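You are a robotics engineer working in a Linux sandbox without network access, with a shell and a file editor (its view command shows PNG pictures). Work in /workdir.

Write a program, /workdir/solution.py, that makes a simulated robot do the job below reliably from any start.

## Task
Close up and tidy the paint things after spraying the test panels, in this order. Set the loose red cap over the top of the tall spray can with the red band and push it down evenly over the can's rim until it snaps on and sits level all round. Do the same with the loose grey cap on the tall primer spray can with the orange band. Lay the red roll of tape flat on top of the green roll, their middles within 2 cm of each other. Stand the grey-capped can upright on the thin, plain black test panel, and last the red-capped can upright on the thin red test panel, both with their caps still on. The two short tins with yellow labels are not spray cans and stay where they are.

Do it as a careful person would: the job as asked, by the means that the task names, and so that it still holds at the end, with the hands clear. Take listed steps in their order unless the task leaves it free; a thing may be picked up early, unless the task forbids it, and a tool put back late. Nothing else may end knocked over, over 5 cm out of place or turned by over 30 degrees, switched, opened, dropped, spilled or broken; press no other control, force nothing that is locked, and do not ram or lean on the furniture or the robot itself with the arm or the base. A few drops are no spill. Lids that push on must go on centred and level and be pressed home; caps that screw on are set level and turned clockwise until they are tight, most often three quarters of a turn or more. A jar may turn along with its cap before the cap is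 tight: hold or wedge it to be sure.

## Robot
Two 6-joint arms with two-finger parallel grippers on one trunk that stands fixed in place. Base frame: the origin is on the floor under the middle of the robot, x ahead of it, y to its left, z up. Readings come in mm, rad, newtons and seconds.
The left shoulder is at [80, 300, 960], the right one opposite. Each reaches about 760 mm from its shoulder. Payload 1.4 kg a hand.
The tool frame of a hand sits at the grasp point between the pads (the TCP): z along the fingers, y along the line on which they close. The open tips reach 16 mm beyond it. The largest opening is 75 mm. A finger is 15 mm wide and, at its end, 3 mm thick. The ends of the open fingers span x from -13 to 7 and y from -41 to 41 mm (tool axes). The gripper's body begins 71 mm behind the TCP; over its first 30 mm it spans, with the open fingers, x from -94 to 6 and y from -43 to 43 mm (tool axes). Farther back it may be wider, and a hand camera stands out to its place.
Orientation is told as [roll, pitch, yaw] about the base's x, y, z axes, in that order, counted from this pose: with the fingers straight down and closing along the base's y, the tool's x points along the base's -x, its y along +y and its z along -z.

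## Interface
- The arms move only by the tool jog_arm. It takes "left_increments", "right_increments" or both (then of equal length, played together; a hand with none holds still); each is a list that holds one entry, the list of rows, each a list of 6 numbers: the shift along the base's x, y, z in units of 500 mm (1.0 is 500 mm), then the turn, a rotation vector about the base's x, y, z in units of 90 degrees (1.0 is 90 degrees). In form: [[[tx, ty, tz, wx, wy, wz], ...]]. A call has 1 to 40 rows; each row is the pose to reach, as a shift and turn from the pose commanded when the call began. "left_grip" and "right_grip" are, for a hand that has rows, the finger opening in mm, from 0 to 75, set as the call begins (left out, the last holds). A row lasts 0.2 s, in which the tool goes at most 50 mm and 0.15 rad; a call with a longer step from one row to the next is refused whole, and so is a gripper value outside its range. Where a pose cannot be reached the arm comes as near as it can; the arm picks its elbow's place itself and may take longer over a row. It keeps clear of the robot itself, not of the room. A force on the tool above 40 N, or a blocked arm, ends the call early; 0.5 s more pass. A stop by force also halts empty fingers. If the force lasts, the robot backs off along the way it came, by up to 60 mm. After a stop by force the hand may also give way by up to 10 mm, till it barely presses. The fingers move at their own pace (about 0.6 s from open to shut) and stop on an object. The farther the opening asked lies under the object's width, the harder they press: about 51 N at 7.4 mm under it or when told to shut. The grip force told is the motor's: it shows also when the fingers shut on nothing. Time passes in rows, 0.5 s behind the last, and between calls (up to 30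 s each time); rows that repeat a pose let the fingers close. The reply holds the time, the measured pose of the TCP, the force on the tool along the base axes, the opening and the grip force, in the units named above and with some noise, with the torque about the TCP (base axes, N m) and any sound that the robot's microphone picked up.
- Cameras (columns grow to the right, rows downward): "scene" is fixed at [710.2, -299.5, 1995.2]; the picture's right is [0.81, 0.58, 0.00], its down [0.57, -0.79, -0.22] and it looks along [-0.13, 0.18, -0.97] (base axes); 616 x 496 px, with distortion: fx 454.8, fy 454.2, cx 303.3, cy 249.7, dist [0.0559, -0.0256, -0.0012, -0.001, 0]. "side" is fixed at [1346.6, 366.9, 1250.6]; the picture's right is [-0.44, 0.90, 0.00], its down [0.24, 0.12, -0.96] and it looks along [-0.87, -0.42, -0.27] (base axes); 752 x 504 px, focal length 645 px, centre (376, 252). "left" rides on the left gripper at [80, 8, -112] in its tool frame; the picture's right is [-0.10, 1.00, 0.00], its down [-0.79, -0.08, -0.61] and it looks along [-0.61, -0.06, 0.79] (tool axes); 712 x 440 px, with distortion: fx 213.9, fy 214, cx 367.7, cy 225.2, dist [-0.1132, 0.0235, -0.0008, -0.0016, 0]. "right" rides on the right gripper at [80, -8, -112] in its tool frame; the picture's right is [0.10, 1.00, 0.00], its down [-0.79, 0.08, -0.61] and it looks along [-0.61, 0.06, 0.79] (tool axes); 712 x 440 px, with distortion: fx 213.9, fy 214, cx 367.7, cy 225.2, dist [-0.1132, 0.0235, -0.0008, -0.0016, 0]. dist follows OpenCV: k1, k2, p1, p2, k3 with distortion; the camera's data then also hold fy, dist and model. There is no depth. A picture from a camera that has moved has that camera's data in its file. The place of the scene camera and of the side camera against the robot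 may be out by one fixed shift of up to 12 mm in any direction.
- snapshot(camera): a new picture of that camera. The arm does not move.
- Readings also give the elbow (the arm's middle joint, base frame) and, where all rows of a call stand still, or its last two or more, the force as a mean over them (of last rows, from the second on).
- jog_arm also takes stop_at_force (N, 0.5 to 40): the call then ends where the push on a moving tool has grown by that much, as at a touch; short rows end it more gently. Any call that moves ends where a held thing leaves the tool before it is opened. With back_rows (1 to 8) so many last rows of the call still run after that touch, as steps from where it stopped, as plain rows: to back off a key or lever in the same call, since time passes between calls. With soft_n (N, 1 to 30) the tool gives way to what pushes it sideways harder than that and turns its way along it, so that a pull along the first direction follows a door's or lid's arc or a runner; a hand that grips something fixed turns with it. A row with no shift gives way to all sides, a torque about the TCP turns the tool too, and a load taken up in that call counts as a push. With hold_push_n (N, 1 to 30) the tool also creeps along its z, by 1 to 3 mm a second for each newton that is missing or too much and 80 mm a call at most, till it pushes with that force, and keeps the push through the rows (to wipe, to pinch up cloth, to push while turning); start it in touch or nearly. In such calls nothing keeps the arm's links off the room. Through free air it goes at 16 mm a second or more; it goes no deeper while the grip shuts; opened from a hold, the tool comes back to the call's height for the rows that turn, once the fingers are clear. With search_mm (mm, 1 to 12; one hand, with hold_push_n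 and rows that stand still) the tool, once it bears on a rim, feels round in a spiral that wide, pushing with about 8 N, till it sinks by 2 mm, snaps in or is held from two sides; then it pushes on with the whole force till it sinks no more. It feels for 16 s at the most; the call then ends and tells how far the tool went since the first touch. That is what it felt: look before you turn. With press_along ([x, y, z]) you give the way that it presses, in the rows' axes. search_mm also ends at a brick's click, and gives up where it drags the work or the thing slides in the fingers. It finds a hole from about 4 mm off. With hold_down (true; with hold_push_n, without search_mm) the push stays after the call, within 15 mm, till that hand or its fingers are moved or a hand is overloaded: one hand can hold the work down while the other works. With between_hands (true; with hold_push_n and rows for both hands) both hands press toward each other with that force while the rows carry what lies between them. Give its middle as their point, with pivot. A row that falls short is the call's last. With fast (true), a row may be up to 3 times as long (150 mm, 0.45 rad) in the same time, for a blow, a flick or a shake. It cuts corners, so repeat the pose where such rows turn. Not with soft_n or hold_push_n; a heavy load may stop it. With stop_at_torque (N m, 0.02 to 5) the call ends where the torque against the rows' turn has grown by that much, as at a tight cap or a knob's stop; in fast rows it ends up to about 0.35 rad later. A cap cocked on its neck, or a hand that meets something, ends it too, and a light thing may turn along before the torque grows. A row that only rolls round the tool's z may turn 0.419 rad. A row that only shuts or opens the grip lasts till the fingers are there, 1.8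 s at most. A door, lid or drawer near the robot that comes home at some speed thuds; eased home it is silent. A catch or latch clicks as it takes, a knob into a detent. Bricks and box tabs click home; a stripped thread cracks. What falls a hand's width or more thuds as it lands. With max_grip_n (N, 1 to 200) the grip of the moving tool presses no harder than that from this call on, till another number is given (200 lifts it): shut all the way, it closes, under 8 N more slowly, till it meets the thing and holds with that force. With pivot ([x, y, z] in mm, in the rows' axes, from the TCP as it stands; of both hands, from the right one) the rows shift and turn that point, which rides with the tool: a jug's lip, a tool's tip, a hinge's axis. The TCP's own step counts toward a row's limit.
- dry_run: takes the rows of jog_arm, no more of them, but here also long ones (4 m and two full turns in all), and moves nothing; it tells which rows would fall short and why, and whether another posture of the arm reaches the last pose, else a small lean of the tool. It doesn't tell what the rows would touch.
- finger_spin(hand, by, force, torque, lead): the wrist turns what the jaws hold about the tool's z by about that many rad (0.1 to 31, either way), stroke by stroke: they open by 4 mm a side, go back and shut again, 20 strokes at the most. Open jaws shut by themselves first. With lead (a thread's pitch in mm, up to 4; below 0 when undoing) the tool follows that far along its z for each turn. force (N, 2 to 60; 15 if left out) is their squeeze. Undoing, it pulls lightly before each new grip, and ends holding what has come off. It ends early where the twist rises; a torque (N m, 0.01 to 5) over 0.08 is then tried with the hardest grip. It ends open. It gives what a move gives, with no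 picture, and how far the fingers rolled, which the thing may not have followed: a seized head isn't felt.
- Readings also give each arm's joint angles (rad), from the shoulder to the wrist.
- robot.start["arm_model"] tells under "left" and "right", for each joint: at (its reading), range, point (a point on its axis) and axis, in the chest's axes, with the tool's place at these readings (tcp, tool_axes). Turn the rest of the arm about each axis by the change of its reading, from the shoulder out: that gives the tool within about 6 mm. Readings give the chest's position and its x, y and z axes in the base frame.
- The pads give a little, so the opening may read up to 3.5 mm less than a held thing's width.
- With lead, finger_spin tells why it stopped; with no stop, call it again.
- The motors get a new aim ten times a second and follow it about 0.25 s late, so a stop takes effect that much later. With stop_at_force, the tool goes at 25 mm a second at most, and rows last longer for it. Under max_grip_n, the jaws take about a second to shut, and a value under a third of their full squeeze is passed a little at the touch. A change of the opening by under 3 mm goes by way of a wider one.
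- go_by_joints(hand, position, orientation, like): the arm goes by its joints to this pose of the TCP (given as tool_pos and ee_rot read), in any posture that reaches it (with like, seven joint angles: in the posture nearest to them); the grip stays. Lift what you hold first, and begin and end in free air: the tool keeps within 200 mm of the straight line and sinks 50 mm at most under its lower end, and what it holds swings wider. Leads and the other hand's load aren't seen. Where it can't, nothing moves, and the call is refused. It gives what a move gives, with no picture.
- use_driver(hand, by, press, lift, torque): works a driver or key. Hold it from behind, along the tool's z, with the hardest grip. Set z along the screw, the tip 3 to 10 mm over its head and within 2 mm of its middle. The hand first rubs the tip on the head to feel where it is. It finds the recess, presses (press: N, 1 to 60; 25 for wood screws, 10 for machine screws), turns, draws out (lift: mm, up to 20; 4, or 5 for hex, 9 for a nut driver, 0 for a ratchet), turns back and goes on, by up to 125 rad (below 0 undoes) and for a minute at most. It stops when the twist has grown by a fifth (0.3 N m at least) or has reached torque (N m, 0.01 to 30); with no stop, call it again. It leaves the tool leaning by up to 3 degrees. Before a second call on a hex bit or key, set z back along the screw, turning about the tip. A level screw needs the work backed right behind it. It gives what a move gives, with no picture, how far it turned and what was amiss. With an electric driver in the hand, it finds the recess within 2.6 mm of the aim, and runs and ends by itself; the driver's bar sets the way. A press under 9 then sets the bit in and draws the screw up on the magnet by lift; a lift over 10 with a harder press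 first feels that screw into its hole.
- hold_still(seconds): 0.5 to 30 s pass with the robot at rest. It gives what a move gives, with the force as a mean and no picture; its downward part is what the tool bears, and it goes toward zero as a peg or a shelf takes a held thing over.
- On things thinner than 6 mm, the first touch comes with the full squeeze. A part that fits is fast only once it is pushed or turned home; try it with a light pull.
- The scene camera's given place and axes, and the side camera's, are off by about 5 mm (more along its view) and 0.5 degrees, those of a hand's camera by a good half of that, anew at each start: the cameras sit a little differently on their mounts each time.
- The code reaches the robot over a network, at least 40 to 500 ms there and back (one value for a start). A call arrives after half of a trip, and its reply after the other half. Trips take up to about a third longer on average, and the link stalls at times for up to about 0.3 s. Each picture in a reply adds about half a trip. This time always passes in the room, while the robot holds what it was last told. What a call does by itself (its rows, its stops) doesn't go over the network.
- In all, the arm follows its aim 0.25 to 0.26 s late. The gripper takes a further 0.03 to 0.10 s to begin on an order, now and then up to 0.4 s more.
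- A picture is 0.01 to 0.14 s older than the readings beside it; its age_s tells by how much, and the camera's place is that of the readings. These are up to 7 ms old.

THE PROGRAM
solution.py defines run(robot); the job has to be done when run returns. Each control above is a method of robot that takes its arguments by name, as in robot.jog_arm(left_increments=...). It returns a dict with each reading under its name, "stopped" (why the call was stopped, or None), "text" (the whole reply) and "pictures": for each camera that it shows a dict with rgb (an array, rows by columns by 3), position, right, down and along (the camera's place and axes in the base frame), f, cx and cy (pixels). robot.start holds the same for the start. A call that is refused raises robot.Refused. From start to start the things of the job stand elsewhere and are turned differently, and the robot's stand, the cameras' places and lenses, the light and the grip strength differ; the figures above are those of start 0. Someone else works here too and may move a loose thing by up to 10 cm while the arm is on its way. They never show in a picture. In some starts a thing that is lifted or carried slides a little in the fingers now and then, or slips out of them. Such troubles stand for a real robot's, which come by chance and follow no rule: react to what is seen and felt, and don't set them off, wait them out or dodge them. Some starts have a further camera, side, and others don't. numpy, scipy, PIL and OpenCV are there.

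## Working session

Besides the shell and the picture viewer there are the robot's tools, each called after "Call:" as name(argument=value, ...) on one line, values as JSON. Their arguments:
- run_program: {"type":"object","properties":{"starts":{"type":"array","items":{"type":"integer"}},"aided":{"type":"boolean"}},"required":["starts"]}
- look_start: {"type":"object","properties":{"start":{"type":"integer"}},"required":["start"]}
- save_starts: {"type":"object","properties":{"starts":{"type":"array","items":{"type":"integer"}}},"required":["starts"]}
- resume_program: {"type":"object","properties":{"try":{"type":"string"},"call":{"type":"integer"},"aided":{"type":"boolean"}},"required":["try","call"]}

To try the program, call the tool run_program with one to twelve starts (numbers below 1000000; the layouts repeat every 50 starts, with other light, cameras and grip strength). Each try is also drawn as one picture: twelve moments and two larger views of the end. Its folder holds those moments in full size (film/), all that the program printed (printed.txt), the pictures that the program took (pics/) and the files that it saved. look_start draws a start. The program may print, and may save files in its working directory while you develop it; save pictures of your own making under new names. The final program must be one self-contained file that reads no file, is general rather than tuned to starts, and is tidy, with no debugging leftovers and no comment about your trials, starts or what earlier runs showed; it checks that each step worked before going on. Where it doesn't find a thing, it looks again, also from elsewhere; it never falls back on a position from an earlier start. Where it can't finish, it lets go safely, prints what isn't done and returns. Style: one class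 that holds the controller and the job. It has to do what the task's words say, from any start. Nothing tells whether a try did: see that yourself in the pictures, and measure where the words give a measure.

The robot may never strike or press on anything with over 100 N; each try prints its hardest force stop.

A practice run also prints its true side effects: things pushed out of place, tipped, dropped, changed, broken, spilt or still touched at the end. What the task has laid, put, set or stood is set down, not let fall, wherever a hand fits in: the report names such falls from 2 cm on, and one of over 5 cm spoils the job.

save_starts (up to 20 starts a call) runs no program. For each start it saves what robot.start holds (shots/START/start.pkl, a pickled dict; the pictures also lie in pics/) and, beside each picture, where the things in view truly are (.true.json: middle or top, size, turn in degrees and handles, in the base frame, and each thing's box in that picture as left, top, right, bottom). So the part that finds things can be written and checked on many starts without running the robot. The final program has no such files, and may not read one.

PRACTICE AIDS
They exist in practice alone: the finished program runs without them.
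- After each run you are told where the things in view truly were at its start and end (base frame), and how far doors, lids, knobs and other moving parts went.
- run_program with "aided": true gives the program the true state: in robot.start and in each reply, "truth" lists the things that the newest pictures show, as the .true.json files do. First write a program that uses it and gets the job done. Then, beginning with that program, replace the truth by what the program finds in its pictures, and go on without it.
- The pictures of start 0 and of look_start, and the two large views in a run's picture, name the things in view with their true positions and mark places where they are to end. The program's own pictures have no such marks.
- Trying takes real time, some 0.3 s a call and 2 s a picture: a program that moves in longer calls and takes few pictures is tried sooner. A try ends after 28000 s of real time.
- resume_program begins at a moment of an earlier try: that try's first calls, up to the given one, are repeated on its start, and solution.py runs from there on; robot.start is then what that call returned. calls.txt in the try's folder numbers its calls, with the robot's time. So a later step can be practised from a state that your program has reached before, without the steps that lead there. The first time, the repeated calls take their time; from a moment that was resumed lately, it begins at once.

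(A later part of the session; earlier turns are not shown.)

Call:
run_program(starts=[53,58,63,67,68,75,76,77,80,82,86,89], aided=true)

```text
start 53: the program ran to its end; ended at 4 s after 5 calls; force stops 0; side effects: none; picture: runs/009_start53/film.png
truly, at the start (base frame, mm): spray can middle [541.0, 83.0, 939.0], turned -179.0 degrees; spray can middle [520.0, -32.0, 939.0], turned -118.0 degrees; insulating tape middle [470.0, -483.0, 859.0], turned 45.0 degrees; insulating tape middle [479.0, -354.0, 859.0], turned -51.0 degrees; paint test panel middle [605.0, -341.0, 852.0], turned -12.0 degrees; paint test panel middle [529.0, 462.0, 852.0], turned 6.0 degrees; small wax polish tin middle [570.0, -220.0, 886.0], turned -90.0 degrees; small wax polish tin middle [570.0, 200.0, 886.0], turned -90.0 degrees; lid middle [570.0, -220.0, 948.0], turned -90.0 degrees; lid middle [570.0, 200.0, 948.0], turned -90.0 degrees; calibration tile middle [670.0, 390.0, 854.0], turned -88.0 degrees; read button middle [685.0, 492.0, 919.0], slid to -0.0 (shut 0.0, open 3.0); gloss meter middle [685.0, 520.0, 883.0], turned -90.0 degrees; orange polishing pad middle [776.0, -346.0, 969.0], turned -90.0 degrees; yellow backing plate middle [776.0, -346.0, 985.0], turned to 0.0 degrees (shut 0.0, open 360.0); rotary polisher middle [779.0, -339.0, 1076.0], turned -121.0 degrees
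truly, at the end (base frame, mm): spray can middle [541.0, 83.0, 939.0], turned -179.0 degrees; spray can middle [520.0, -32.0, 939.0], turned -118.0 degrees; insulating tape middle [470.0, -483.0, 859.0], turned 45.0 degrees; insulating tape middle [479.0, -354.0, 859.0], turned -51.0 degrees; paint test panel middle [605.0, -341.0, 852.0], turned -12.0 degrees; paint test panel middle [529.0, 462.0, 852.0], turned 6.0 degrees; lid middle [570.0, 200.0, 948.0], turned -90.0 degrees; lid middle [570.0, -220.0, 948.0], turned -90.0 degrees; small wax polish tin middle [570.0, 200.0, 886.0], turned -90.0 degrees; small wax polish tin middle [570.0, -220.0, 886.0], turned -90.0 degrees; calibration tile middle [670.0, 390.0, 854.0], turned -88.0 degrees; read button middle [685.0, 492.0, 919.0], slid to -0.0 (shut 0.0, open 3.0); rotary polisher middle [779.0, -339.0, 1076.0], turned -121.0 degrees; battery pack middle [774.0, -345.0, 1172.0], turned -121.0 degrees
truly, parts that move: read button slides from 0 (shut) to 3 (open) mm: -0 at the start, -0 to -0 on the way, -0 at the end; yellow backing plate turns from 0 (shut) to 360 (open) degrees: 0 at the start, 0 to 0 on the way, 0 at the end

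start 58: the program ran to its end; ended at 5 s after 5 calls; force stops 0; side effects: none; picture: runs/009_start58/film.png
truly, at the start (base frame, mm): spray can middle [553.0, 120.0, 939.0], turned 43.0 degrees; spray can middle [538.0, -53.0, 939.0], turned 76.0 degrees; insulating tape middle [405.0, -405.0, 859.0], turned 37.0 degrees; insulating tape middle [448.0, -255.0, 859.0], turned -38.0 degrees; paint test panel middle [579.0, -459.0, 852.0], turned 116.0 degrees; paint test panel middle [502.0, 373.0, 852.0], turned 97.0 degrees; small wax polish tin middle [570.0, 250.0, 886.0], turned -90.0 degrees; lid middle [570.0, 250.0, 948.0], turned -90.0 degrees; small wax polish tin middle [570.0, -170.0, 886.0], turned -90.0 degrees; lid middle [570.0, -170.0, 948.0], turned -90.0 degrees; calibration tile middle [670.0, 440.0, 854.0], turned -88.0 degrees; read button middle [685.0, 542.0, 919.0], slid to -0.0 (shut 0.0, open 3.0); orange polishing pad middle [776.0, -296.0, 969.0], turned -90.0 degrees; yellow backing plate middle [776.0, -296.0, 985.0], turned to 0.0 degrees (shut 0.0, open 360.0); gloss meter middle [685.0, 570.0, 883.0], turned -90.0 degrees; rotary polisher middle [779.0, -289.0, 1076.0], turned -121.0 degrees
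truly, at the end (base frame, mm): spray can middle [553.0, 120.0, 939.0], turned 43.0 degrees; spray can middle [538.0, -53.0, 939.0], turned 76.0 degrees; insulating tape middle [405.0, -405.0, 859.0], turned 37.0 degrees; insulating tape middle [448.0, -255.0, 859.0], turned -38.0 degrees; paint test panel middle [579.0, -459.0, 852.0], turned 116.0 degrees; paint test panel middle [502.0, 373.0, 852.0], turned 97.0 degrees; lid middle [570.0, 250.0, 948.0], turned -90.0 degrees; lid middle [570.0, -170.0, 948.0], turned -90.0 degrees; small wax polish tin middle [570.0, -170.0, 886.0], turned -90.0 degrees; small wax polish tin middle [570.0, 250.0, 886.0], turned -90.0 degrees; rotary polisher middle [779.0, -289.0, 1076.0], turned -121.0 degrees; battery pack middle [774.0, -295.0, 1172.0], turned -121.0 degrees; yellow backing plate middle [776.0, -296.0, 985.0], turned to 0.0 degrees (shut 0.0, open 360.0); orange polishing pad middle [776.0, -296.0, 969.0], turned -90.0 degrees; calibration tile middle [670.0, 440.0, 854.0], turned -88.0 degrees
truly, parts that move: read button slides from 0 (shut) to 3 (open) mm: -0 at the start, -0 to -0 on the way, -0 at the end; yellow backing plate turns from 0 (shut) to 360 (open) degrees: 0 at the start, 0 to 0 on the way, 0 at the end

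start 63: the program ran to its end; ended at 6 s after 5 calls; force stops 0; side effects: none; picture: runs/009_start63/film.png
truly, at the start (base frame, mm): spray can middle [504.0, -29.0, 939.0], turned -17.0 degrees; spray can middle [555.0, -171.0, 939.0], turned -42.0 degrees; insulating tape middle [486.0, -478.0, 859.0], turned 46.0 degrees; insulating tape middle [446.0, -330.0, 859.0], turned 42.0 degrees; paint test panel middle [667.0, -429.0, 852.0], turned 35.0 degrees; paint test panel middle [548.0, 367.0, 852.0], turned 34.0 degrees; small wax polish tin middle [620.0, -270.0, 886.0], turned -90.0 degrees; lid middle [620.0, -270.0, 948.0], turned -90.0 degrees; small wax polish tin middle [620.0, 150.0, 886.0], turned -90.0 degrees; lid middle [620.0, 150.0, 948.0], turned -90.0 degrees; calibration tile middle [720.0, 340.0, 854.0], turned -88.0 degrees; read button middle [735.0, 442.0, 919.0], slid to -0.0 (shut 0.0, open 3.0); gloss meter middle [735.0, 470.0, 883.0], turned -90.0 degrees; orange polishing pad middle [826.0, -396.0, 969.0], turned -90.0 degrees; yellow backing plate middle [826.0, -396.0, 985.0], turned to 0.0 degrees (shut 0.0, open 360.0)
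truly, at the end (base frame, mm): spray can middle [504.0, -29.0, 939.0], turned -17.0 degrees; spray can middle [555.0, -171.0, 939.0], turned -42.0 degrees; insulating tape middle [486.0, -478.0, 859.0], turned 46.0 degrees; insulating tape middle [446.0, -330.0, 859.0], turned 42.0 degrees; paint test panel middle [667.0, -429.0, 852.0], turned 35.0 degrees; paint test panel middle [548.0, 367.0, 852.0], turned 34.0 degrees; lid middle [620.0, -270.0, 948.0], turned -90.0 degrees; lid middle [620.0, 150.0, 948.0], turned -90.0 degrees; small wax polish tin middle [620.0, -270.0, 886.0], turned -90.0 degrees; small wax polish tin middle [620.0, 150.0, 886.0], turned -90.0 degrees
truly, parts that move: read button slides from 0 (shut) to 3 (open) mm: -0 at the start, -0 to -0 on the way, -0 at the end; yellow backing plate turns from 0 (shut) to 360 (open) degrees: 0 at the start, 0 to 0 on the way, 0 at the end

start 67: the program ran to its end; ended at 6 s after 5 calls; force stops 0; side effects: none; picture: runs/009_start67/film.png
truly, at the start (base frame, mm): spray can middle [625.0, 20.0, 939.0], turned -161.0 degrees; spray can middle [603.0, -114.0, 939.0], turned 173.0 degrees; insulating tape middle [548.0, -505.0, 859.0], turned 92.0 degrees; insulating tape middle [586.0, -227.0, 859.0], turned 90.0 degrees; paint test panel middle [687.0, -346.0, 852.0], turned -94.0 degrees; paint test panel middle [659.0, 441.0, 852.0], turned 115.0 degrees; small wax polish tin middle [670.0, -220.0, 886.0], turned -90.0 degrees; small wax polish tin middle [670.0, 200.0, 886.0], turned -90.0 degrees; lid middle [670.0, -220.0, 948.0], turned -90.0 degrees; lid middle [670.0, 200.0, 948.0], turned -90.0 degrees; calibration tile middle [770.0, 390.0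, 854.0], turned -88.0 degrees; read button middle [785.0, 492.0, 919.0], slid to -0.0 (shut 0.0, open 3.0); gloss meter middle [785.0, 520.0, 883.0], turned -90.0 degrees
truly, at the end (base frame, mm): spray can middle [625.0, 20.0, 939.0], turned -161.0 degrees; spray can middle [603.0, -114.0, 939.0], turned 173.0 degrees; insulating tape middle [548.0, -505.0, 859.0], turned 92.0 degrees; insulating tape middle [586.0, -227.0, 859.0], turned 90.0 degrees; paint test panel middle [687.0, -346.0, 852.0], turned -94.0 degrees; paint test panel middle [659.0, 441.0, 852.0], turned 115.0 degrees; lid middle [670.0, -220.0, 948.0], turned -90.0 degrees; lid middle [670.0, 200.0, 948.0], turned -90.0 degrees; small wax polish tin middle [670.0, -220.0, 886.0], turned -90.0 degrees; small wax polish tin middle [670.0, 200.0, 886.0], turned -90.0 degrees
truly, parts that move: read button slides from 0 (shut) to 3 (open) mm: -0 at the start, -0 to -0 on the way, -0 at the end

start 68: the program ran to its end; ended at 4 s after 5 calls; force stops 0; side effects: none; picture: runs/009_start68/film.png
truly, at the start (base frame, mm): spray can middle [667.0, 149.0, 939.0], turned -117.0 degrees; spray can middle [608.0, 20.0, 939.0], turned -20.0 degrees; insulating tape middle [664.0, -301.0, 859.0], turned 131.0 degrees; insulating tape middle [536.0, -342.0, 859.0], turned 72.0 degrees; paint test panel middle [689.0, -450.0, 852.0], turned 161.0 degrees; paint test panel middle [577.0, 383.0, 852.0], turned 27.0 degrees; small wax polish tin middle [670.0, 250.0, 886.0], turned -90.0 degrees; lid middle [670.0, 250.0, 948.0], turned -90.0 degrees; small wax polish tin middle [670.0, -170.0, 886.0], turned -90.0 degrees; lid middle [670.0, -170.0, 948.0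], turned -90.0 degrees; calibration tile middle [770.0, 440.0, 854.0], turned -88.0 degrees
truly, at the end (base frame, mm): spray can middle [667.0, 149.0, 939.0], turned -117.0 degrees; spray can middle [608.0, 20.0, 939.0], turned -20.0 degrees; insulating tape middle [664.0, -301.0, 859.0], turned 131.0 degrees; insulating tape middle [536.0, -342.0, 859.0], turned 72.0 degrees; paint test panel middle [689.0, -450.0, 852.0], turned 161.0 degrees; paint test panel middle [577.0, 383.0, 852.0], turned 27.0 degrees; lid middle [670.0, 250.0, 948.0], turned -90.0 degrees; lid middle [670.0, -170.0, 948.0], turned -90.0 degrees; small wax polish tin middle [670.0, 250.0, 886.0], turned -90.0 degrees; small wax polish tin middle [670.0, -170.0, 886.0], turned -90.0 degrees

start 75: the program ran to its end; ended at 5 s after 5 calls; force stops 0; side effects: none; picture: runs/009_start75/film.png
truly, at the start (base frame, mm): spray can middle [552.0, 7.0, 939.0], turned -62.0 degrees; spray can middle [612.0, -170.0, 939.0], turned 60.0 degrees; insulating tape middle [465.0, -482.0, 859.0], turned -110.0 degrees; insulating tape middle [460.0, -228.0, 859.0], turned 69.0 degrees; paint test panel middle [591.0, -456.0, 852.0], turned -157.0 degrees; paint test panel middle [515.0, 376.0, 852.0], turned 93.0 degrees; small wax polish tin middle [570.0, -270.0, 886.0], turned -90.0 degrees; lid middle [570.0, -270.0, 948.0], turned -90.0 degrees; small wax polish tin middle [570.0, 150.0, 886.0], turned -90.0 degrees; lid middle [570.0, 150.0, 948.0], turned -90.0 degrees; calibration tile middle [670.0, 340.0, 854.0], turned -88.0 degrees; read button middle [685.0, 442.0, 919.0], slid to -0.0 (shut 0.0, open 3.0); gloss meter middle [685.0, 470.0,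 883.0], turned -90.0 degrees; orange polishing pad middle [776.0, -396.0, 969.0], turned -90.0 degrees; yellow backing plate middle [776.0, -396.0, 985.0], turned to 0.0 degrees (shut 0.0, open 360.0); black finishing pad middle [685.0, 610.0, 861.0], turned -90.0 degrees
truly, at the end (base frame, mm): spray can middle [552.0, 7.0, 939.0], turned -62.0 degrees; spray can middle [612.0, -170.0, 939.0], turned 60.0 degrees; insulating tape middle [465.0, -482.0, 859.0], turned -110.0 degrees; insulating tape middle [460.0, -228.0, 859.0], turned 69.0 degrees; paint test panel middle [591.0, -456.0, 852.0], turned -157.0 degrees; paint test panel middle [515.0, 376.0, 852.0], turned 93.0 degrees; lid middle [570.0, -270.0, 948.0], turned -90.0 degrees; lid middle [570.0, 150.0, 948.0], turned -90.0 degrees; small wax polish tin middle [570.0, -270.0, 886.0], turned -90.0 degrees; small wax polish tin middle [570.0, 150.0, 886.0], turned -90.0 degrees; calibration tile middle [670.0, 340.0, 854.0], turned -88.0 degrees; read button middle [685.0, 442.0, 919.0], slid to -0.0 (shut 0.0, open 3.0); gloss meter middle [685.0, 470.0, 883.0], turned -90.0 degrees; rotary polisher middle [779.0, -389.0, 1076.0], turned -121.0 degrees
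truly, parts that move: read button slides from 0 (shut) to 3 (open) mm: -0 at the start, -0 to -0 on the way, -0 at the end; yellow backing plate turns from 0 (shut) to 360 (open) degrees: 0 at the start, 0 to 0 on the way, 0 at the end

start 76: the program ran to its end; ended at 4 s after 5 calls; force stops 0; side effects: none; picture: runs/009_start76/film.png
truly, at the start (base frame, mm): spray can middle [577.0, 156.0, 939.0], turned -62.0 degrees; spray can middle [537.0, 0.0, 939.0], turned 96.0 degrees; insulating tape middle [601.0, -314.0, 859.0], turned 67.0 degrees; insulating tape middle [431.0, -188.0, 859.0], turned -16.0 degrees; paint test panel middle [573.0, -416.0, 852.0], turned 11.0 degrees; paint test panel middle [468.0, 381.0, 852.0], turned -144.0 degrees; small wax polish tin middle [570.0, 250.0, 886.0], turned -90.0 degrees; lid middle [570.0, 250.0, 948.0], turned -90.0 degrees; small wax polish tin middle [570.0, -170.0, 886.0], turned -90.0 degrees; lid middle [570.0, -170.0, 948.0], turned -90.0 degrees; calibration tile middle [670.0, 440.0, 854.0], turned -88.0 degrees; read button middle [685.0, 542.0, 919.0], slid to -0.0 (shut 0.0, open 3.0); orange polishing pad middle [776.0, -296.0, 969.0], turned -90.0 degrees; yellow backing plate middle [776.0, -296.0, 985.0], turned to 0.0 degrees (shut 0.0, open 360.0); gloss meter middle [685.0, 570.0, 883.0], turned -90.0 degrees; rotary polisher middle [779.0, -289.0, 1076.0], turned -121.0 degrees
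truly, at the end (base frame, mm): spray can middle [577.0, 156.0, 939.0], turned -62.0 degrees; spray can middle [537.0, 0.0, 939.0], turned 96.0 degrees; insulating tape middle [601.0, -314.0, 859.0], turned 67.0 degrees; insulating tape middle [431.0, -188.0, 859.0], turned -16.0 degrees; paint test panel middle [573.0, -416.0, 852.0], turned 11.0 degrees; paint test panel middle [468.0, 381.0, 852.0], turned -144.0 degrees; lid middle [570.0, 250.0, 948.0], turned -90.0 degrees; lid middle [570.0, -170.0, 948.0], turned -90.0 degrees; small wax polish tin middle [570.0, 250.0, 886.0], turned -90.0 degrees; small wax polish tin middle [570.0, -170.0, 886.0], turned -90.0 degrees; rotary polisher middle [779.0, -289.0, 1076.0], turned -121.0 degrees; calibration tile middle [670.0, 440.0, 854.0], turned -88.0 degrees; battery pack middle [774.0, -295.0, 1172.0], turned -121.0 degrees; yellow backing plate middle [776.0, -296.0, 985.0], turned to 0.0 degrees (shut 0.0, open 360.0); orange polishing pad middle [776.0, -296.0, 969.0], turned -90.0 degrees
truly, parts that move: read button slides from 0 (shut) to 3 (open) mm: -0 at the start, -0 to -0 on the way, -0 at the end; yellow backing plate turns from 0 (shut) to 360 (open) degrees: 0 at the start, 0 to 0 on the way, 0 at the end

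start 77: the program ran to its end; ended at 5 s after 5 calls; force stops 0; side effects: none; picture: runs/009_start77/film.png
truly, at the start (base frame, mm): spray can middle [645.0, 106.0, 939.0], turned -152.0 degrees; spray can middle [666.0, -46.0, 939.0], turned 125.0 degrees; insulating tape middle [616.0, -424.0, 859.0], turned 142.0 degrees; insulating tape middle [495.0, -403.0, 859.0], turned 105.0 degrees; paint test panel middle [719.0, -362.0, 852.0], turned 84.0 degrees; paint test panel middle [586.0, 309.0, 852.0], turned 81.0 degrees; small wax polish tin middle [670.0, -220.0, 886.0], turned -90.0 degrees; small wax polish tin middle [670.0, 200.0, 886.0], turned -90.0 degrees; lid middle [670.0, -220.0, 948.0], turned -90.0 degrees; lid middle [670.0, 200.0, 948.0], turned -90.0 degrees; calibration tile middle [770.0, 390.0, 854.0], turned -88.0 degrees; read button middle [785.0, 492.0, 919.0], slid to -0.0 (shut 0.0, open 3.0); gloss meter middle [785.0, 520.0, 883.0], turned -90.0 degrees
truly, at the end (base frame, mm): spray can middle [645.0, 106.0, 939.0], turned -152.0 degrees; spray can middle [666.0, -46.0, 939.0], turned 125.0 degrees; insulating tape middle [616.0, -424.0, 859.0], turned 142.0 degrees; insulating tape middle [495.0, -403.0, 859.0], turned 105.0 degrees; paint test panel middle [719.0, -362.0, 852.0], turned 84.0 degrees; paint test panel middle [586.0, 309.0, 852.0], turned 81.0 degrees; lid middle [670.0, -220.0, 948.0], turned -90.0 degrees; lid middle [670.0, 200.0, 948.0], turned -90.0 degrees; small wax polish tin middle [670.0, -220.0, 886.0], turned -90.0 degrees; small wax polish tin middle [670.0, 200.0, 886.0], turned -90.0 degrees
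truly, parts that move: read button slides from 0 (shut) to 3 (open) mm: -0 at the start, -0 to -0 on the way, -0 at the end

start 80: the program ran to its end; ended at 6 s after 5 calls; force stops 0; side effects: none; picture: runs/009_start80/film.png
truly, at the start (base frame, mm): spray can middle [490.0, 62.0, 939.0], turned 120.0 degrees; spray can middle [459.0, -83.0, 939.0], turned -50.0 degrees; insulating tape middle [422.0, -449.0, 859.0], turned -134.0 degrees; insulating tape middle [410.0, -263.0, 859.0], turned 66.0 degrees; paint test panel middle [558.0, -496.0, 852.0], turned 33.0 degrees; paint test panel middle [476.0, 341.0, 852.0], turned 62.0 degrees; small wax polish tin middle [570.0, 200.0, 886.0], turned -90.0 degrees; lid middle [570.0, 200.0, 948.0], turned -90.0 degrees; small wax polish tin middle [570.0, -220.0, 886.0], turned -90.0 degrees; lid middle [570.0, -220.0, 948.0], turned -90.0 degrees; calibration tile middle [670.0, 390.0, 854.0], turned -88.0 degrees; read button middle [685.0, 492.0, 919.0], slid to -0.0 (shut 0.0, open 3.0); gloss meter middle [685.0, 520.0, 883.0], turned -90.0 degrees
truly, at the end (base frame, mm): spray can middle [490.0, 62.0, 939.0], turned 120.0 degrees; spray can middle [459.0, -83.0, 939.0], turned -50.0 degrees; insulating tape middle [422.0, -449.0, 859.0], turned -134.0 degrees; insulating tape middle [410.0, -263.0, 859.0], turned 66.0 degrees; paint test panel middle [558.0, -496.0, 852.0], turned 33.0 degrees; paint test panel middle [476.0, 341.0, 852.0], turned 62.0 degrees; lid middle [570.0, -220.0, 948.0], turned -90.0 degrees; lid middle [570.0, 200.0, 948.0], turned -90.0 degrees; small wax polish tin middle [570.0, -220.0, 886.0], turned -90.0 degrees; small wax polish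 tin middle [570.0, 200.0, 886.0], turned -90.0 degrees; calibration tile middle [670.0, 390.0, 854.0], turned -88.0 degrees; rotary polisher middle [779.0, -339.0, 1076.0], turned -121.0 degrees; battery pack middle [774.0, -345.0, 1172.0], turned -121.0 degrees; read button middle [685.0, 492.0, 919.0], slid to -0.0 (shut 0.0, open 3.0); yellow backing plate middle [776.0, -346.0, 985.0], turned to 0.0 degrees (shut 0.0, open 360.0)
truly, parts that move: read button slides from 0 (shut) to 3 (open) mm: -0 at the start, -0 to -0 on the way, -0 at the end; yellow backing plate turns from 0 (shut) to 360 (open) degrees: 0 at the start, 0 to 0 on the way, 0 at the end

start 82: the program ran to its end; ended at 4 s after 5 calls; force stops 0; side effects: none; picture: runs/009_start82/film.png
truly, at the start (base frame, mm): spray can middle [603.0, 65.0, 939.0], turned 129.0 degrees; spray can middle [571.0, -91.0, 939.0], turned 16.0 degrees; insulating tape middle [555.0, -326.0, 859.0], turned -173.0 degrees; insulating tape middle [398.0, -143.0, 859.0], turned -55.0 degrees; paint test panel middle [543.0, -502.0, 852.0], turned 29.0 degrees; paint test panel middle [564.0, 396.0, 852.0], turned -86.0 degrees; small wax polish tin middle [570.0, -220.0, 886.0], turned -90.0 degrees; small wax polish tin middle [570.0, 200.0, 886.0], turned -90.0 degrees; lid middle [570.0, -220.0, 948.0], turned -90.0 degrees; lid middle [570.0, 200.0, 948.0], turned -90.0 degrees; calibration tile middle [670.0, 390.0, 854.0], turned -88.0 degrees; read button middle [685.0, 492.0, 919.0], slid to -0.0 (shut 0.0, open 3.0); gloss meter middle [685.0, 520.0, 883.0], turned -90.0 degrees; orange polishing pad middle [776.0, -346.0, 969.0], turned -90.0 degrees; yellow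 backing plate middle [776.0, -346.0, 985.0], turned to 0.0 degrees (shut 0.0, open 360.0); rotary polisher middle [779.0, -339.0, 1076.0], turned -121.0 degrees
truly, at the end (base frame, mm): spray can middle [603.0, 65.0, 939.0], turned 129.0 degrees; spray can middle [571.0, -91.0, 939.0], turned 16.0 degrees; insulating tape middle [555.0, -326.0, 859.0], turned -173.0 degrees; insulating tape middle [398.0, -143.0, 859.0], turned -55.0 degrees; paint test panel middle [543.0, -502.0, 852.0], turned 29.0 degrees; paint test panel middle [564.0, 396.0, 852.0], turned -86.0 degrees; lid middle [570.0, 200.0, 948.0], turned -90.0 degrees; lid middle [570.0, -220.0, 948.0], turned -90.0 degrees; small wax polish tin middle [570.0, 200.0, 886.0], turned -90.0 degrees; small wax polish tin middle [570.0, -220.0, 886.0], turned -90.0 degrees; calibration tile middle [670.0, 390.0, 854.0], turned -88.0 degrees; rotary polisher middle [779.0, -339.0, 1076.0], turned -121.0 degrees; read button middle [685.0, 492.0, 919.0], slid to -0.0 (shut 0.0, open 3.0); battery pack middle [774.0, -345.0, 1172.0], turned -121.0 degrees
truly, parts that move: read button slides from 0 (shut) to 3 (open) mm: -0 at the start, -0 to -0 on the way, -0 at the end; yellow backing plate turns from 0 (shut) to 360 (open) degrees: 0 at the start, 0 to 0 on the way, 0 at the end

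start 86: the program ran to its end; ended at 4 s after 5 calls; force stops 0; side effects: none; picture: runs/009_start86/film.png
truly, at the start (base frame, mm): spray can middle [652.0, 54.0, 939.0], turned 54.0 degrees; spray can middle [638.0, -134.0, 939.0], turned 5.0 degrees; insulating tape middle [544.0, -349.0, 859.0], turned -94.0 degrees; insulating tape middle [496.0, -195.0, 859.0], turned -7.0 degrees; paint test panel middle [705.0, -447.0, 852.0], turned 159.0 degrees; paint test panel middle [586.0, 306.0, 852.0], turned 170.0 degrees; small wax polish tin middle [670.0, -220.0, 886.0], turned -90.0 degrees; small wax polish tin middle [670.0, 200.0, 886.0], turned -90.0 degrees; lid middle [670.0, -220.0, 948.0], turned -90.0 degrees; lid middle [670.0, 200.0, 948.0], turned -90.0 degrees; calibration tile middle [770.0, 390.0, 854.0], turned -88.0 degrees; read button middle [785.0, 492.0, 919.0], slid to -0.0 (shut 0.0, open 3.0); gloss meter middle [785.0, 520.0, 883.0], turned -90.0 degrees
truly, at the end (base frame, mm): spray can middle [652.0, 54.0, 939.0], turned 54.0 degrees; spray can middle [638.0, -134.0, 939.0], turned 5.0 degrees; insulating tape middle [544.0, -349.0, 859.0], turned -94.0 degrees; insulating tape middle [496.0, -195.0, 859.0], turned -7.0 degrees; paint test panel middle [705.0, -447.0, 852.0], turned 159.0 degrees; paint test panel middle [586.0, 306.0, 852.0], turned 170.0 degrees; lid middle [670.0, 200.0, 948.0], turned -90.0 degrees; lid middle [670.0, -220.0, 948.0], turned -90.0 degrees; small wax polish tin middle [670.0, 200.0, 886.0], turned -90.0 degrees; small wax polish tin middle [670.0, -220.0, 886.0], turned -90.0 degrees
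truly, parts that move: read button slides from 0 (shut) to 3 (open) mm: -0 at the start, -0 to -0 on the way, -0 at the end

start 89: the program ran to its end; ended at 5 s after 5 calls; force stops 0; side effects: none; picture: runs/009_start89/film.png
truly, at the start (base frame, mm): spray can middle [601.0, -11.0, 939.0], turned 110.0 degrees; spray can middle [459.0, -82.0, 939.0], turned 164.0 degrees; insulating tape middle [466.0, -418.0, 859.0], turned 123.0 degrees; insulating tape middle [437.0, -288.0, 859.0], turned 3.0 degrees; paint test panel middle [596.0, -401.0, 852.0], turned -82.0 degrees; paint test panel middle [555.0, 320.0, 852.0], turned -114.0 degrees; small wax polish tin middle [570.0, -220.0, 886.0], turned -90.0 degrees; small wax polish tin middle [570.0, 200.0, 886.0], turned -90.0 degrees; lid middle [570.0, -220.0, 948.0], turned -90.0 degrees; lid middle [570.0, 200.0, 948.0], turned -90.0 degrees; calibration tile middle [670.0, 390.0, 854.0], turned -88.0 degrees; read button middle [685.0, 492.0, 919.0], slid to -0.0 (shut 0.0, open 3.0); gloss meter middle [685.0, 520.0, 883.0], turned -90.0 degrees; orange polishing pad middle [776.0, -346.0, 969.0], turned -90.0 degrees; yellow backing plate middle [776.0, -346.0, 985.0], turned to 0.0 degrees (shut 0.0, open 360.0); rotary polisher middle [779.0, -339.0, 1076.0], turned -121.0 degrees
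truly, at the end (base frame, mm): spray can middle [601.0, -11.0, 939.0], turned 110.0 degrees; spray can middle [459.0, -82.0, 939.0], turned 164.0 degrees; insulating tape middle [466.0, -418.0, 859.0], turned 123.0 degrees; insulating tape middle [437.0, -288.0, 859.0], turned 3.0 degrees; paint test panel middle [596.0, -401.0, 852.0], turned -82.0 degrees; paint test panel middle [555.0, 320.0, 852.0], turned -114.0 degrees; lid middle [570.0, 200.0, 948.0], turned -90.0 degrees; lid middle [570.0, -220.0, 948.0], turned -90.0 degrees; small wax polish tin middle [570.0, 200.0, 886.0], turned -90.0 degrees; small wax polish tin middle [570.0, -220.0, 886.0], turned -90.0 degrees; calibration tile middle [670.0, 390.0, 854.0], turned -88.0 degrees; rotary polisher middle [779.0, -339.0, 1076.0], turned -121.0 degrees; read button middle [685.0, 492.0, 919.0], slid to -0.0 (shut 0.0, open 3.0); battery pack middle [774.0, -345.0, 1172.0], turned -121.0 degrees
truly, parts that move: read button slides from 0 (shut) to 3 (open) mm: -0 at the start, -0 to -0 on the way, -0 at the end; yellow backing plate turns from 0 (shut) to 360 (open) degrees: 0 at the start, 0 to 0 on the way, 0 at the end
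```

```bash
cd /workdir; python3 -c "
import sys,glob; sys.path.insert(0,'dev')
from viz import *
rows=[]
for f in sorted(glob.glob('runs/009*/log.pkl'))[:4]:
    L=pickle.load(open(f,'rb'))
    P={c:p['rgb'][...,::-1] for t,r in L[1:] for c,p in r['pictures'].items()}
    rows.append(np.hstack([P['left'][::-1,::-1],P['right'][::-1,::-1],cv2.resize(P['scene'],(546,440))]))
cv2.imwrite('view/a.png',np.vstack(rows))
"
```

```text
(no output)
```

View /workdir/view/a.png

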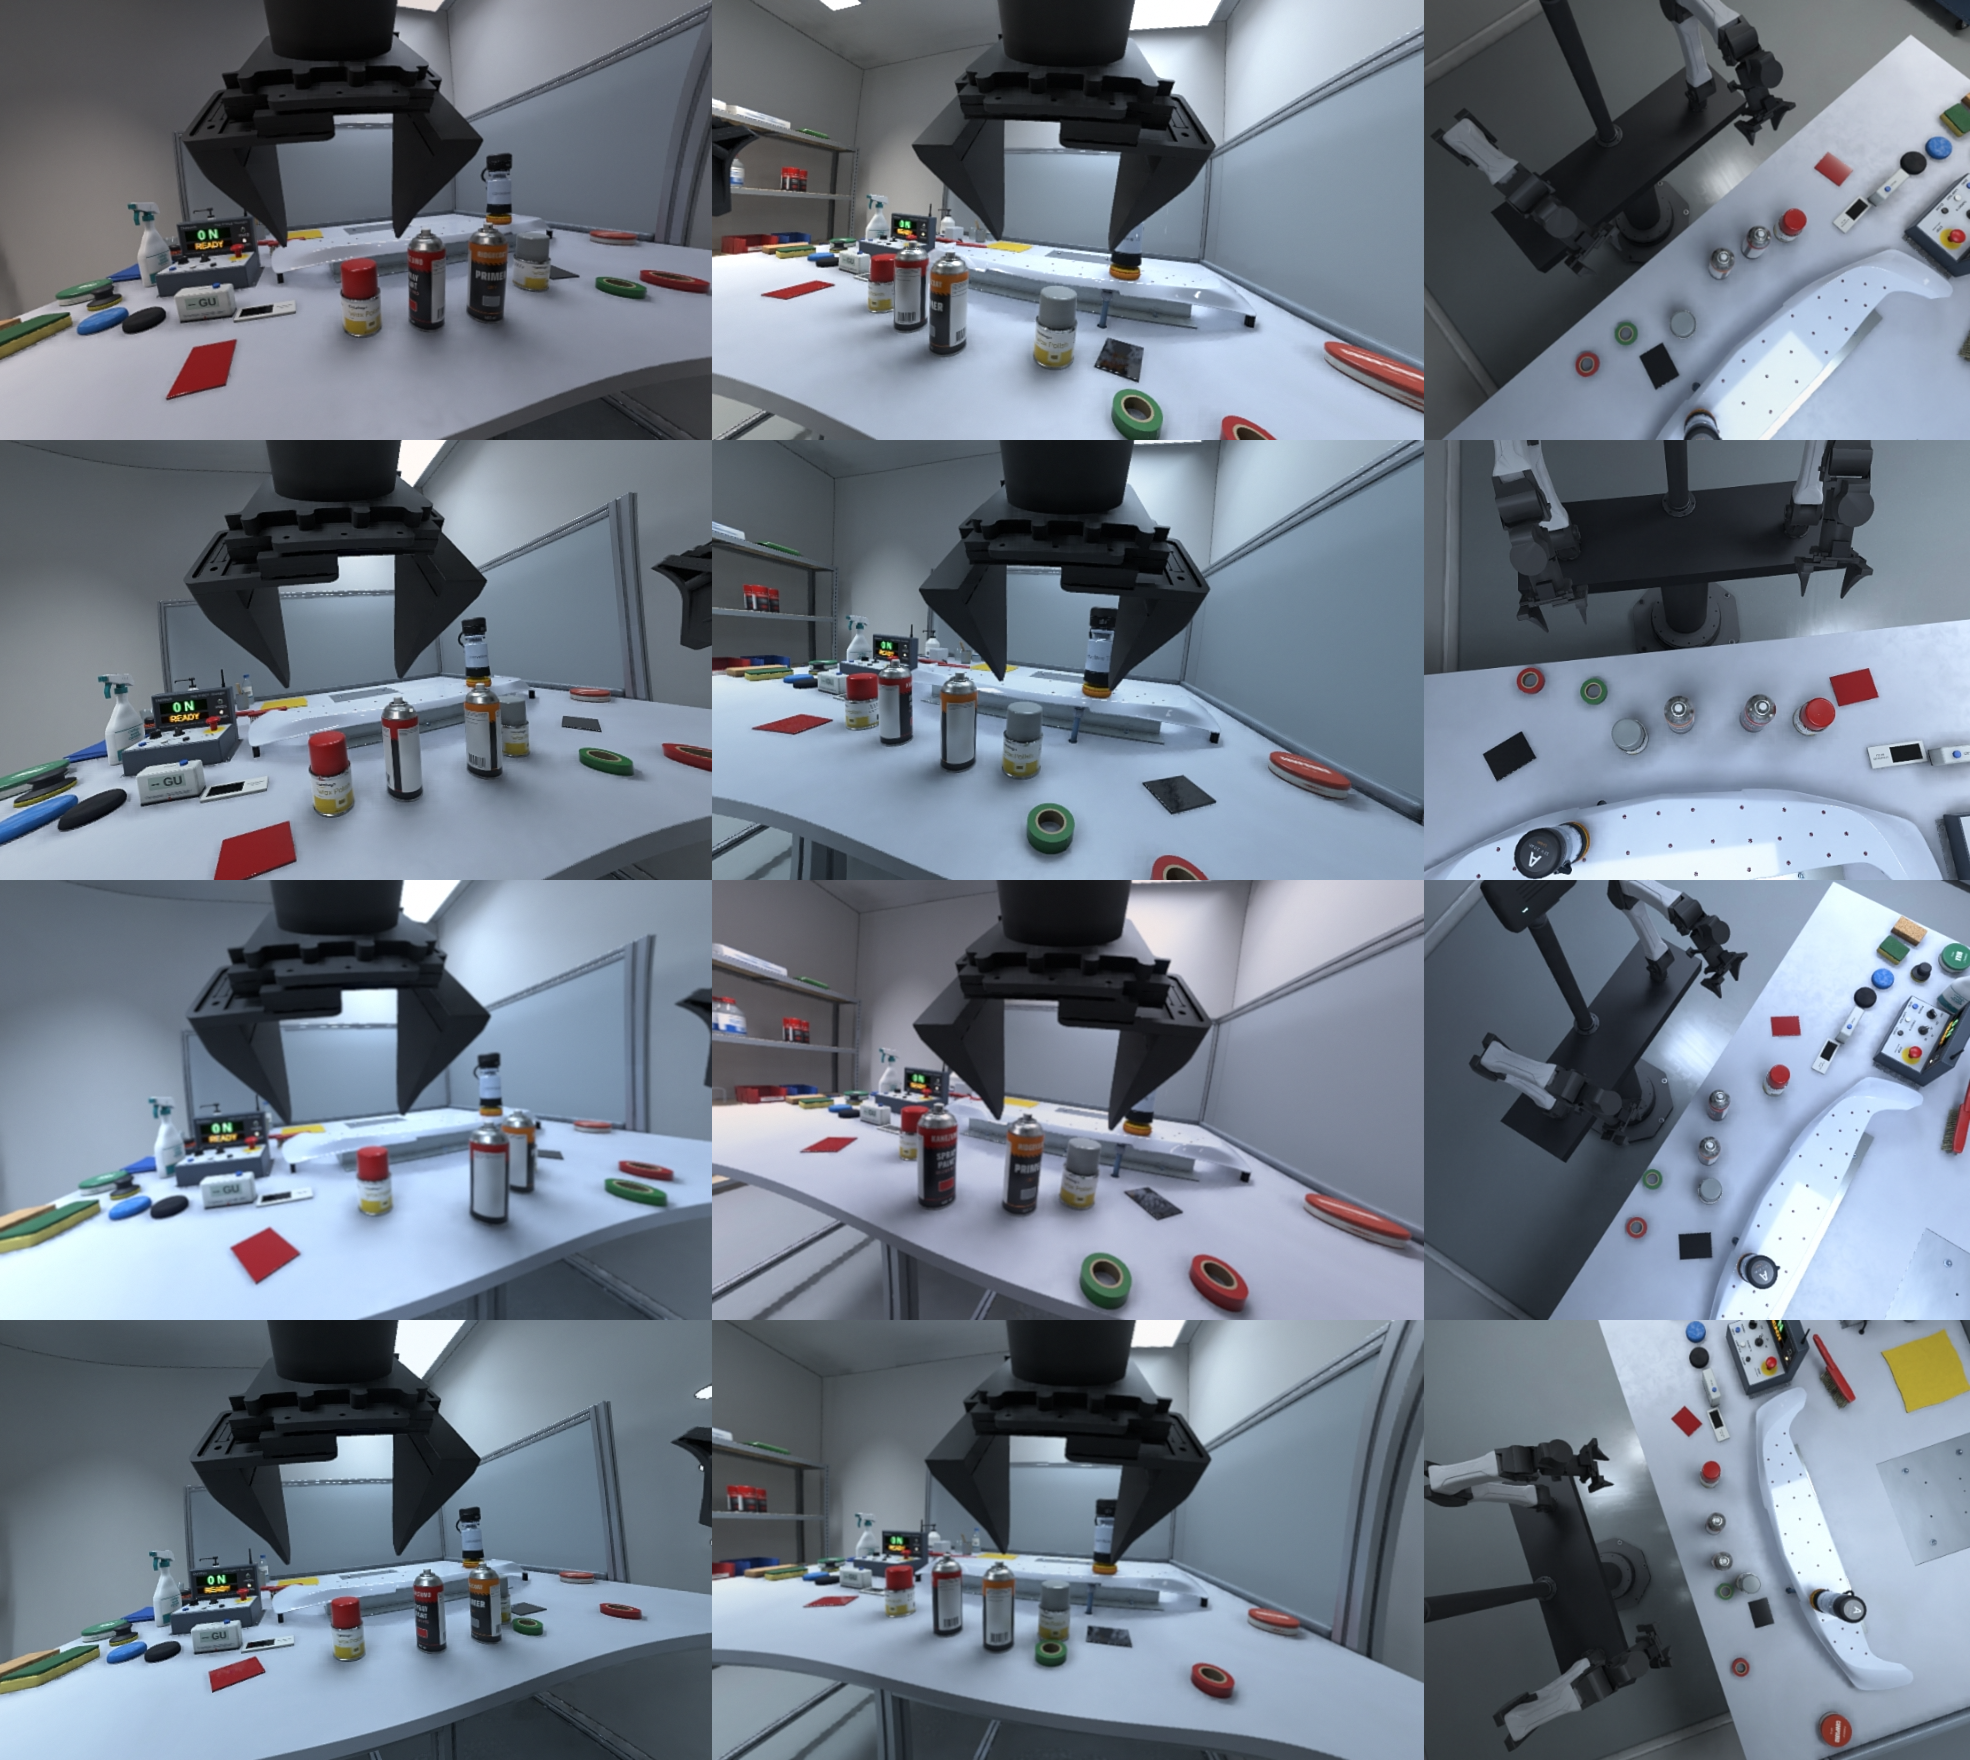

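```bash
cd /workdir; ls; ls dev runs; cat dev/base.py; cat dev/e6.py
```

```text
dev
pics
runs
shots
solution.py
start0
tools_layout.py
view
dev:
am.py
base.py
e1.py
e2.py
e3.py
e4.py
e5.py
e6.py
fit0.py
fits.pkl
kin.py
showfit.py
stiff.py
viz.py

runs:
003_start1
004_start1
005_start1
006_start1
007_start1
008_start0
008_start2
008_start3
008_start5
008_start7
008_start9
009_start53
009_start58
009_start63
009_start67
009_start68
009_start75
009_start76
009_start77
009_start80
009_start82
009_start86
009_start89
import numpy as np, pickle, time, cv2
from scipy.spatial.transform import Rotation as Rot
np.set_printoptions(precision=2,suppress=True,linewidth=200)
def rv(v): return Rot.from_rotvec(v).as_matrix()
def lg(R): return Rot.from_matrix(R).as_rotvec()
R0=np.diag([-1.,1.,-1.])
def ee2R(e): return Rot.from_euler('xyz',e).as_matrix()@R0
def toolR(head,pitch,roll=0):
    return rv([0,0,head])@rv([0,-(np.pi/2-pitch),0])@R0@rv([0,0,roll])
D=np.radians
class X:
    def __init__(s,robot):
        s.r=robot; s.last=robot.start; s.log=[('start',robot.start)]
        s.cmd={h:s.pose(h) for h in('left','right')}
    def pose(s,h): return np.array(s.last[h+'_tool_pos'],float),ee2R(s.last[h+'_ee_rot'])
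    def note(s,tag,rep,h=None):
        s.last={**s.last,**rep}; s.log.append((tag,rep))
        for hh in ([h] if h else []):
            p,R=s.pose(hh)
            print(tag,'t',rep.get('t'),hh,'p',p,'err',p-s.cmd[hh][0],np.degrees(lg(R@s.cmd[hh][1].T)),'F',s.last[hh+'_wrist_force'],'w',s.last[hh+'_gripper_width'],s.last[hh+'_grip_force'],rep.get('stopped'),list(rep.get('pictures',{})))
        return rep
    def rows(s,h,p,R,step=35,astep=0.12,n=None,hold=0):
        p0,Rc=s.cmd[h]; d=np.array(p)-p0; w=lg(R@Rc.T)
        if n is None: n=max(1,int(np.ceil(max(np.linalg.norm(d)/step,np.linalg.norm(w)/astep))))
        rows=[list(np.r_[d*k/n/500,w*k/n/(np.pi/2)]) for k in range(1,n+1)]
        return rows+[rows[-1]]*hold
    def move(s,h,p,R=None,tag='move',grip=None,step=35,hold=0,**kw):
        if R is None: R=s.cmd[h][1]
        a={h+'_increments':[s.rows(h,p,R,step,hold=hold)]}
        if grip is not None: a[h+'_grip']=grip
        rep=s.r.jog_arm(**a,**kw); s.cmd[h]=(np.array(p,float),R)
        return s.note(tag,rep,h)
    def both(s,pl,Rl,pr,Rr,n=14,tag='both'):
        rep=s.r.jog_arm(left_increments=[s.rows('left',pl,Rl,n=n)],right_increments=[s.rows('right',pr,Rr,n=n)])
        s.cmd['left']=(np.array(pl,float),Rl); s.cmd['right']=(np.array(pr,float),Rr)
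        return s.note(tag,rep,'left')
    def snap(s,c,tag='snap'):
        return s.note(tag,s.r.snapshot(camera=c))
    def save(s): pickle.dump(s.log,open('log.pkl','wb'))
def things(rep,name): return [o for o in rep['truth'] if o['name']==name]
class Kin:
    def __init__(s,m,chest=(0,0,960)):
        s.at=np.array(m['at']); s.rng=np.array(m['range']); s.pt=np.array(m['point'])+chest; s.ax=np.array(m['axis'])
        s.tcp=np.array(m['tcp'])+chest; s.R=Rot.from_matrix(np.array(m['tool_axes']).T).as_matrix()
        s.idx=[0,1,3,4,5,6]
    def fk(s,q,jac=False):
        R=np.eye(3);t=np.zeros(3);P=[];A=[]
        for i in s.idx:
            a=R@s.ax[i];a/=np.linalg.norm(a);p=R@s.pt[i]+t;P.append(p);A.append(a)
            d=rv(a*(q[i]-s.at[i]));R=d@R;t=d@(t-p)+p
        p=R@s.tcp+t;Rt=R@s.R
        if not jac: return p,Rt
        J=np.array([np.r_[np.cross(a,p-o),a*200] for a,o in zip(A,P)]).T
        return p,Rt,J,P
    def ik(s,p,R,q0=None):
        q=(s.at if q0 is None else q0).copy()
        for it in range(80):
            pp,RR,J,_=s.fk(q,True)
            e=np.r_[p-pp,200*Rot.from_matrix(R@RR.T).as_rotvec()]
            if np.linalg.norm(e)<0.1: break
            dq=J.T@np.linalg.solve(J@J.T+100*np.eye(6),e); dq*=min(1,0.3/np.abs(dq).max())
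            q[s.idx]+=dq; q=np.clip(q,s.rng[:,0],s.rng[:,1])
        return q,np.linalg.norm(e)

KP=np.array([80,80,80,10,10,10.])
def run(robot):
    import builtins
    x=X(robot)
    global print
    print=lambda *a,**k:None
    try:
        x.both([385,300,990],toolR(0,D(90)),[385,-300,990],toolR(0,D(90)),n=3)
        x.both([350,260,1090],toolR(D(-8),D(42)),[350,-260,1090],toolR(D(8),D(42)),n=9)
        for c in ('scene','left','right'): x.snap(c,'park')
    finally: x.save()
```

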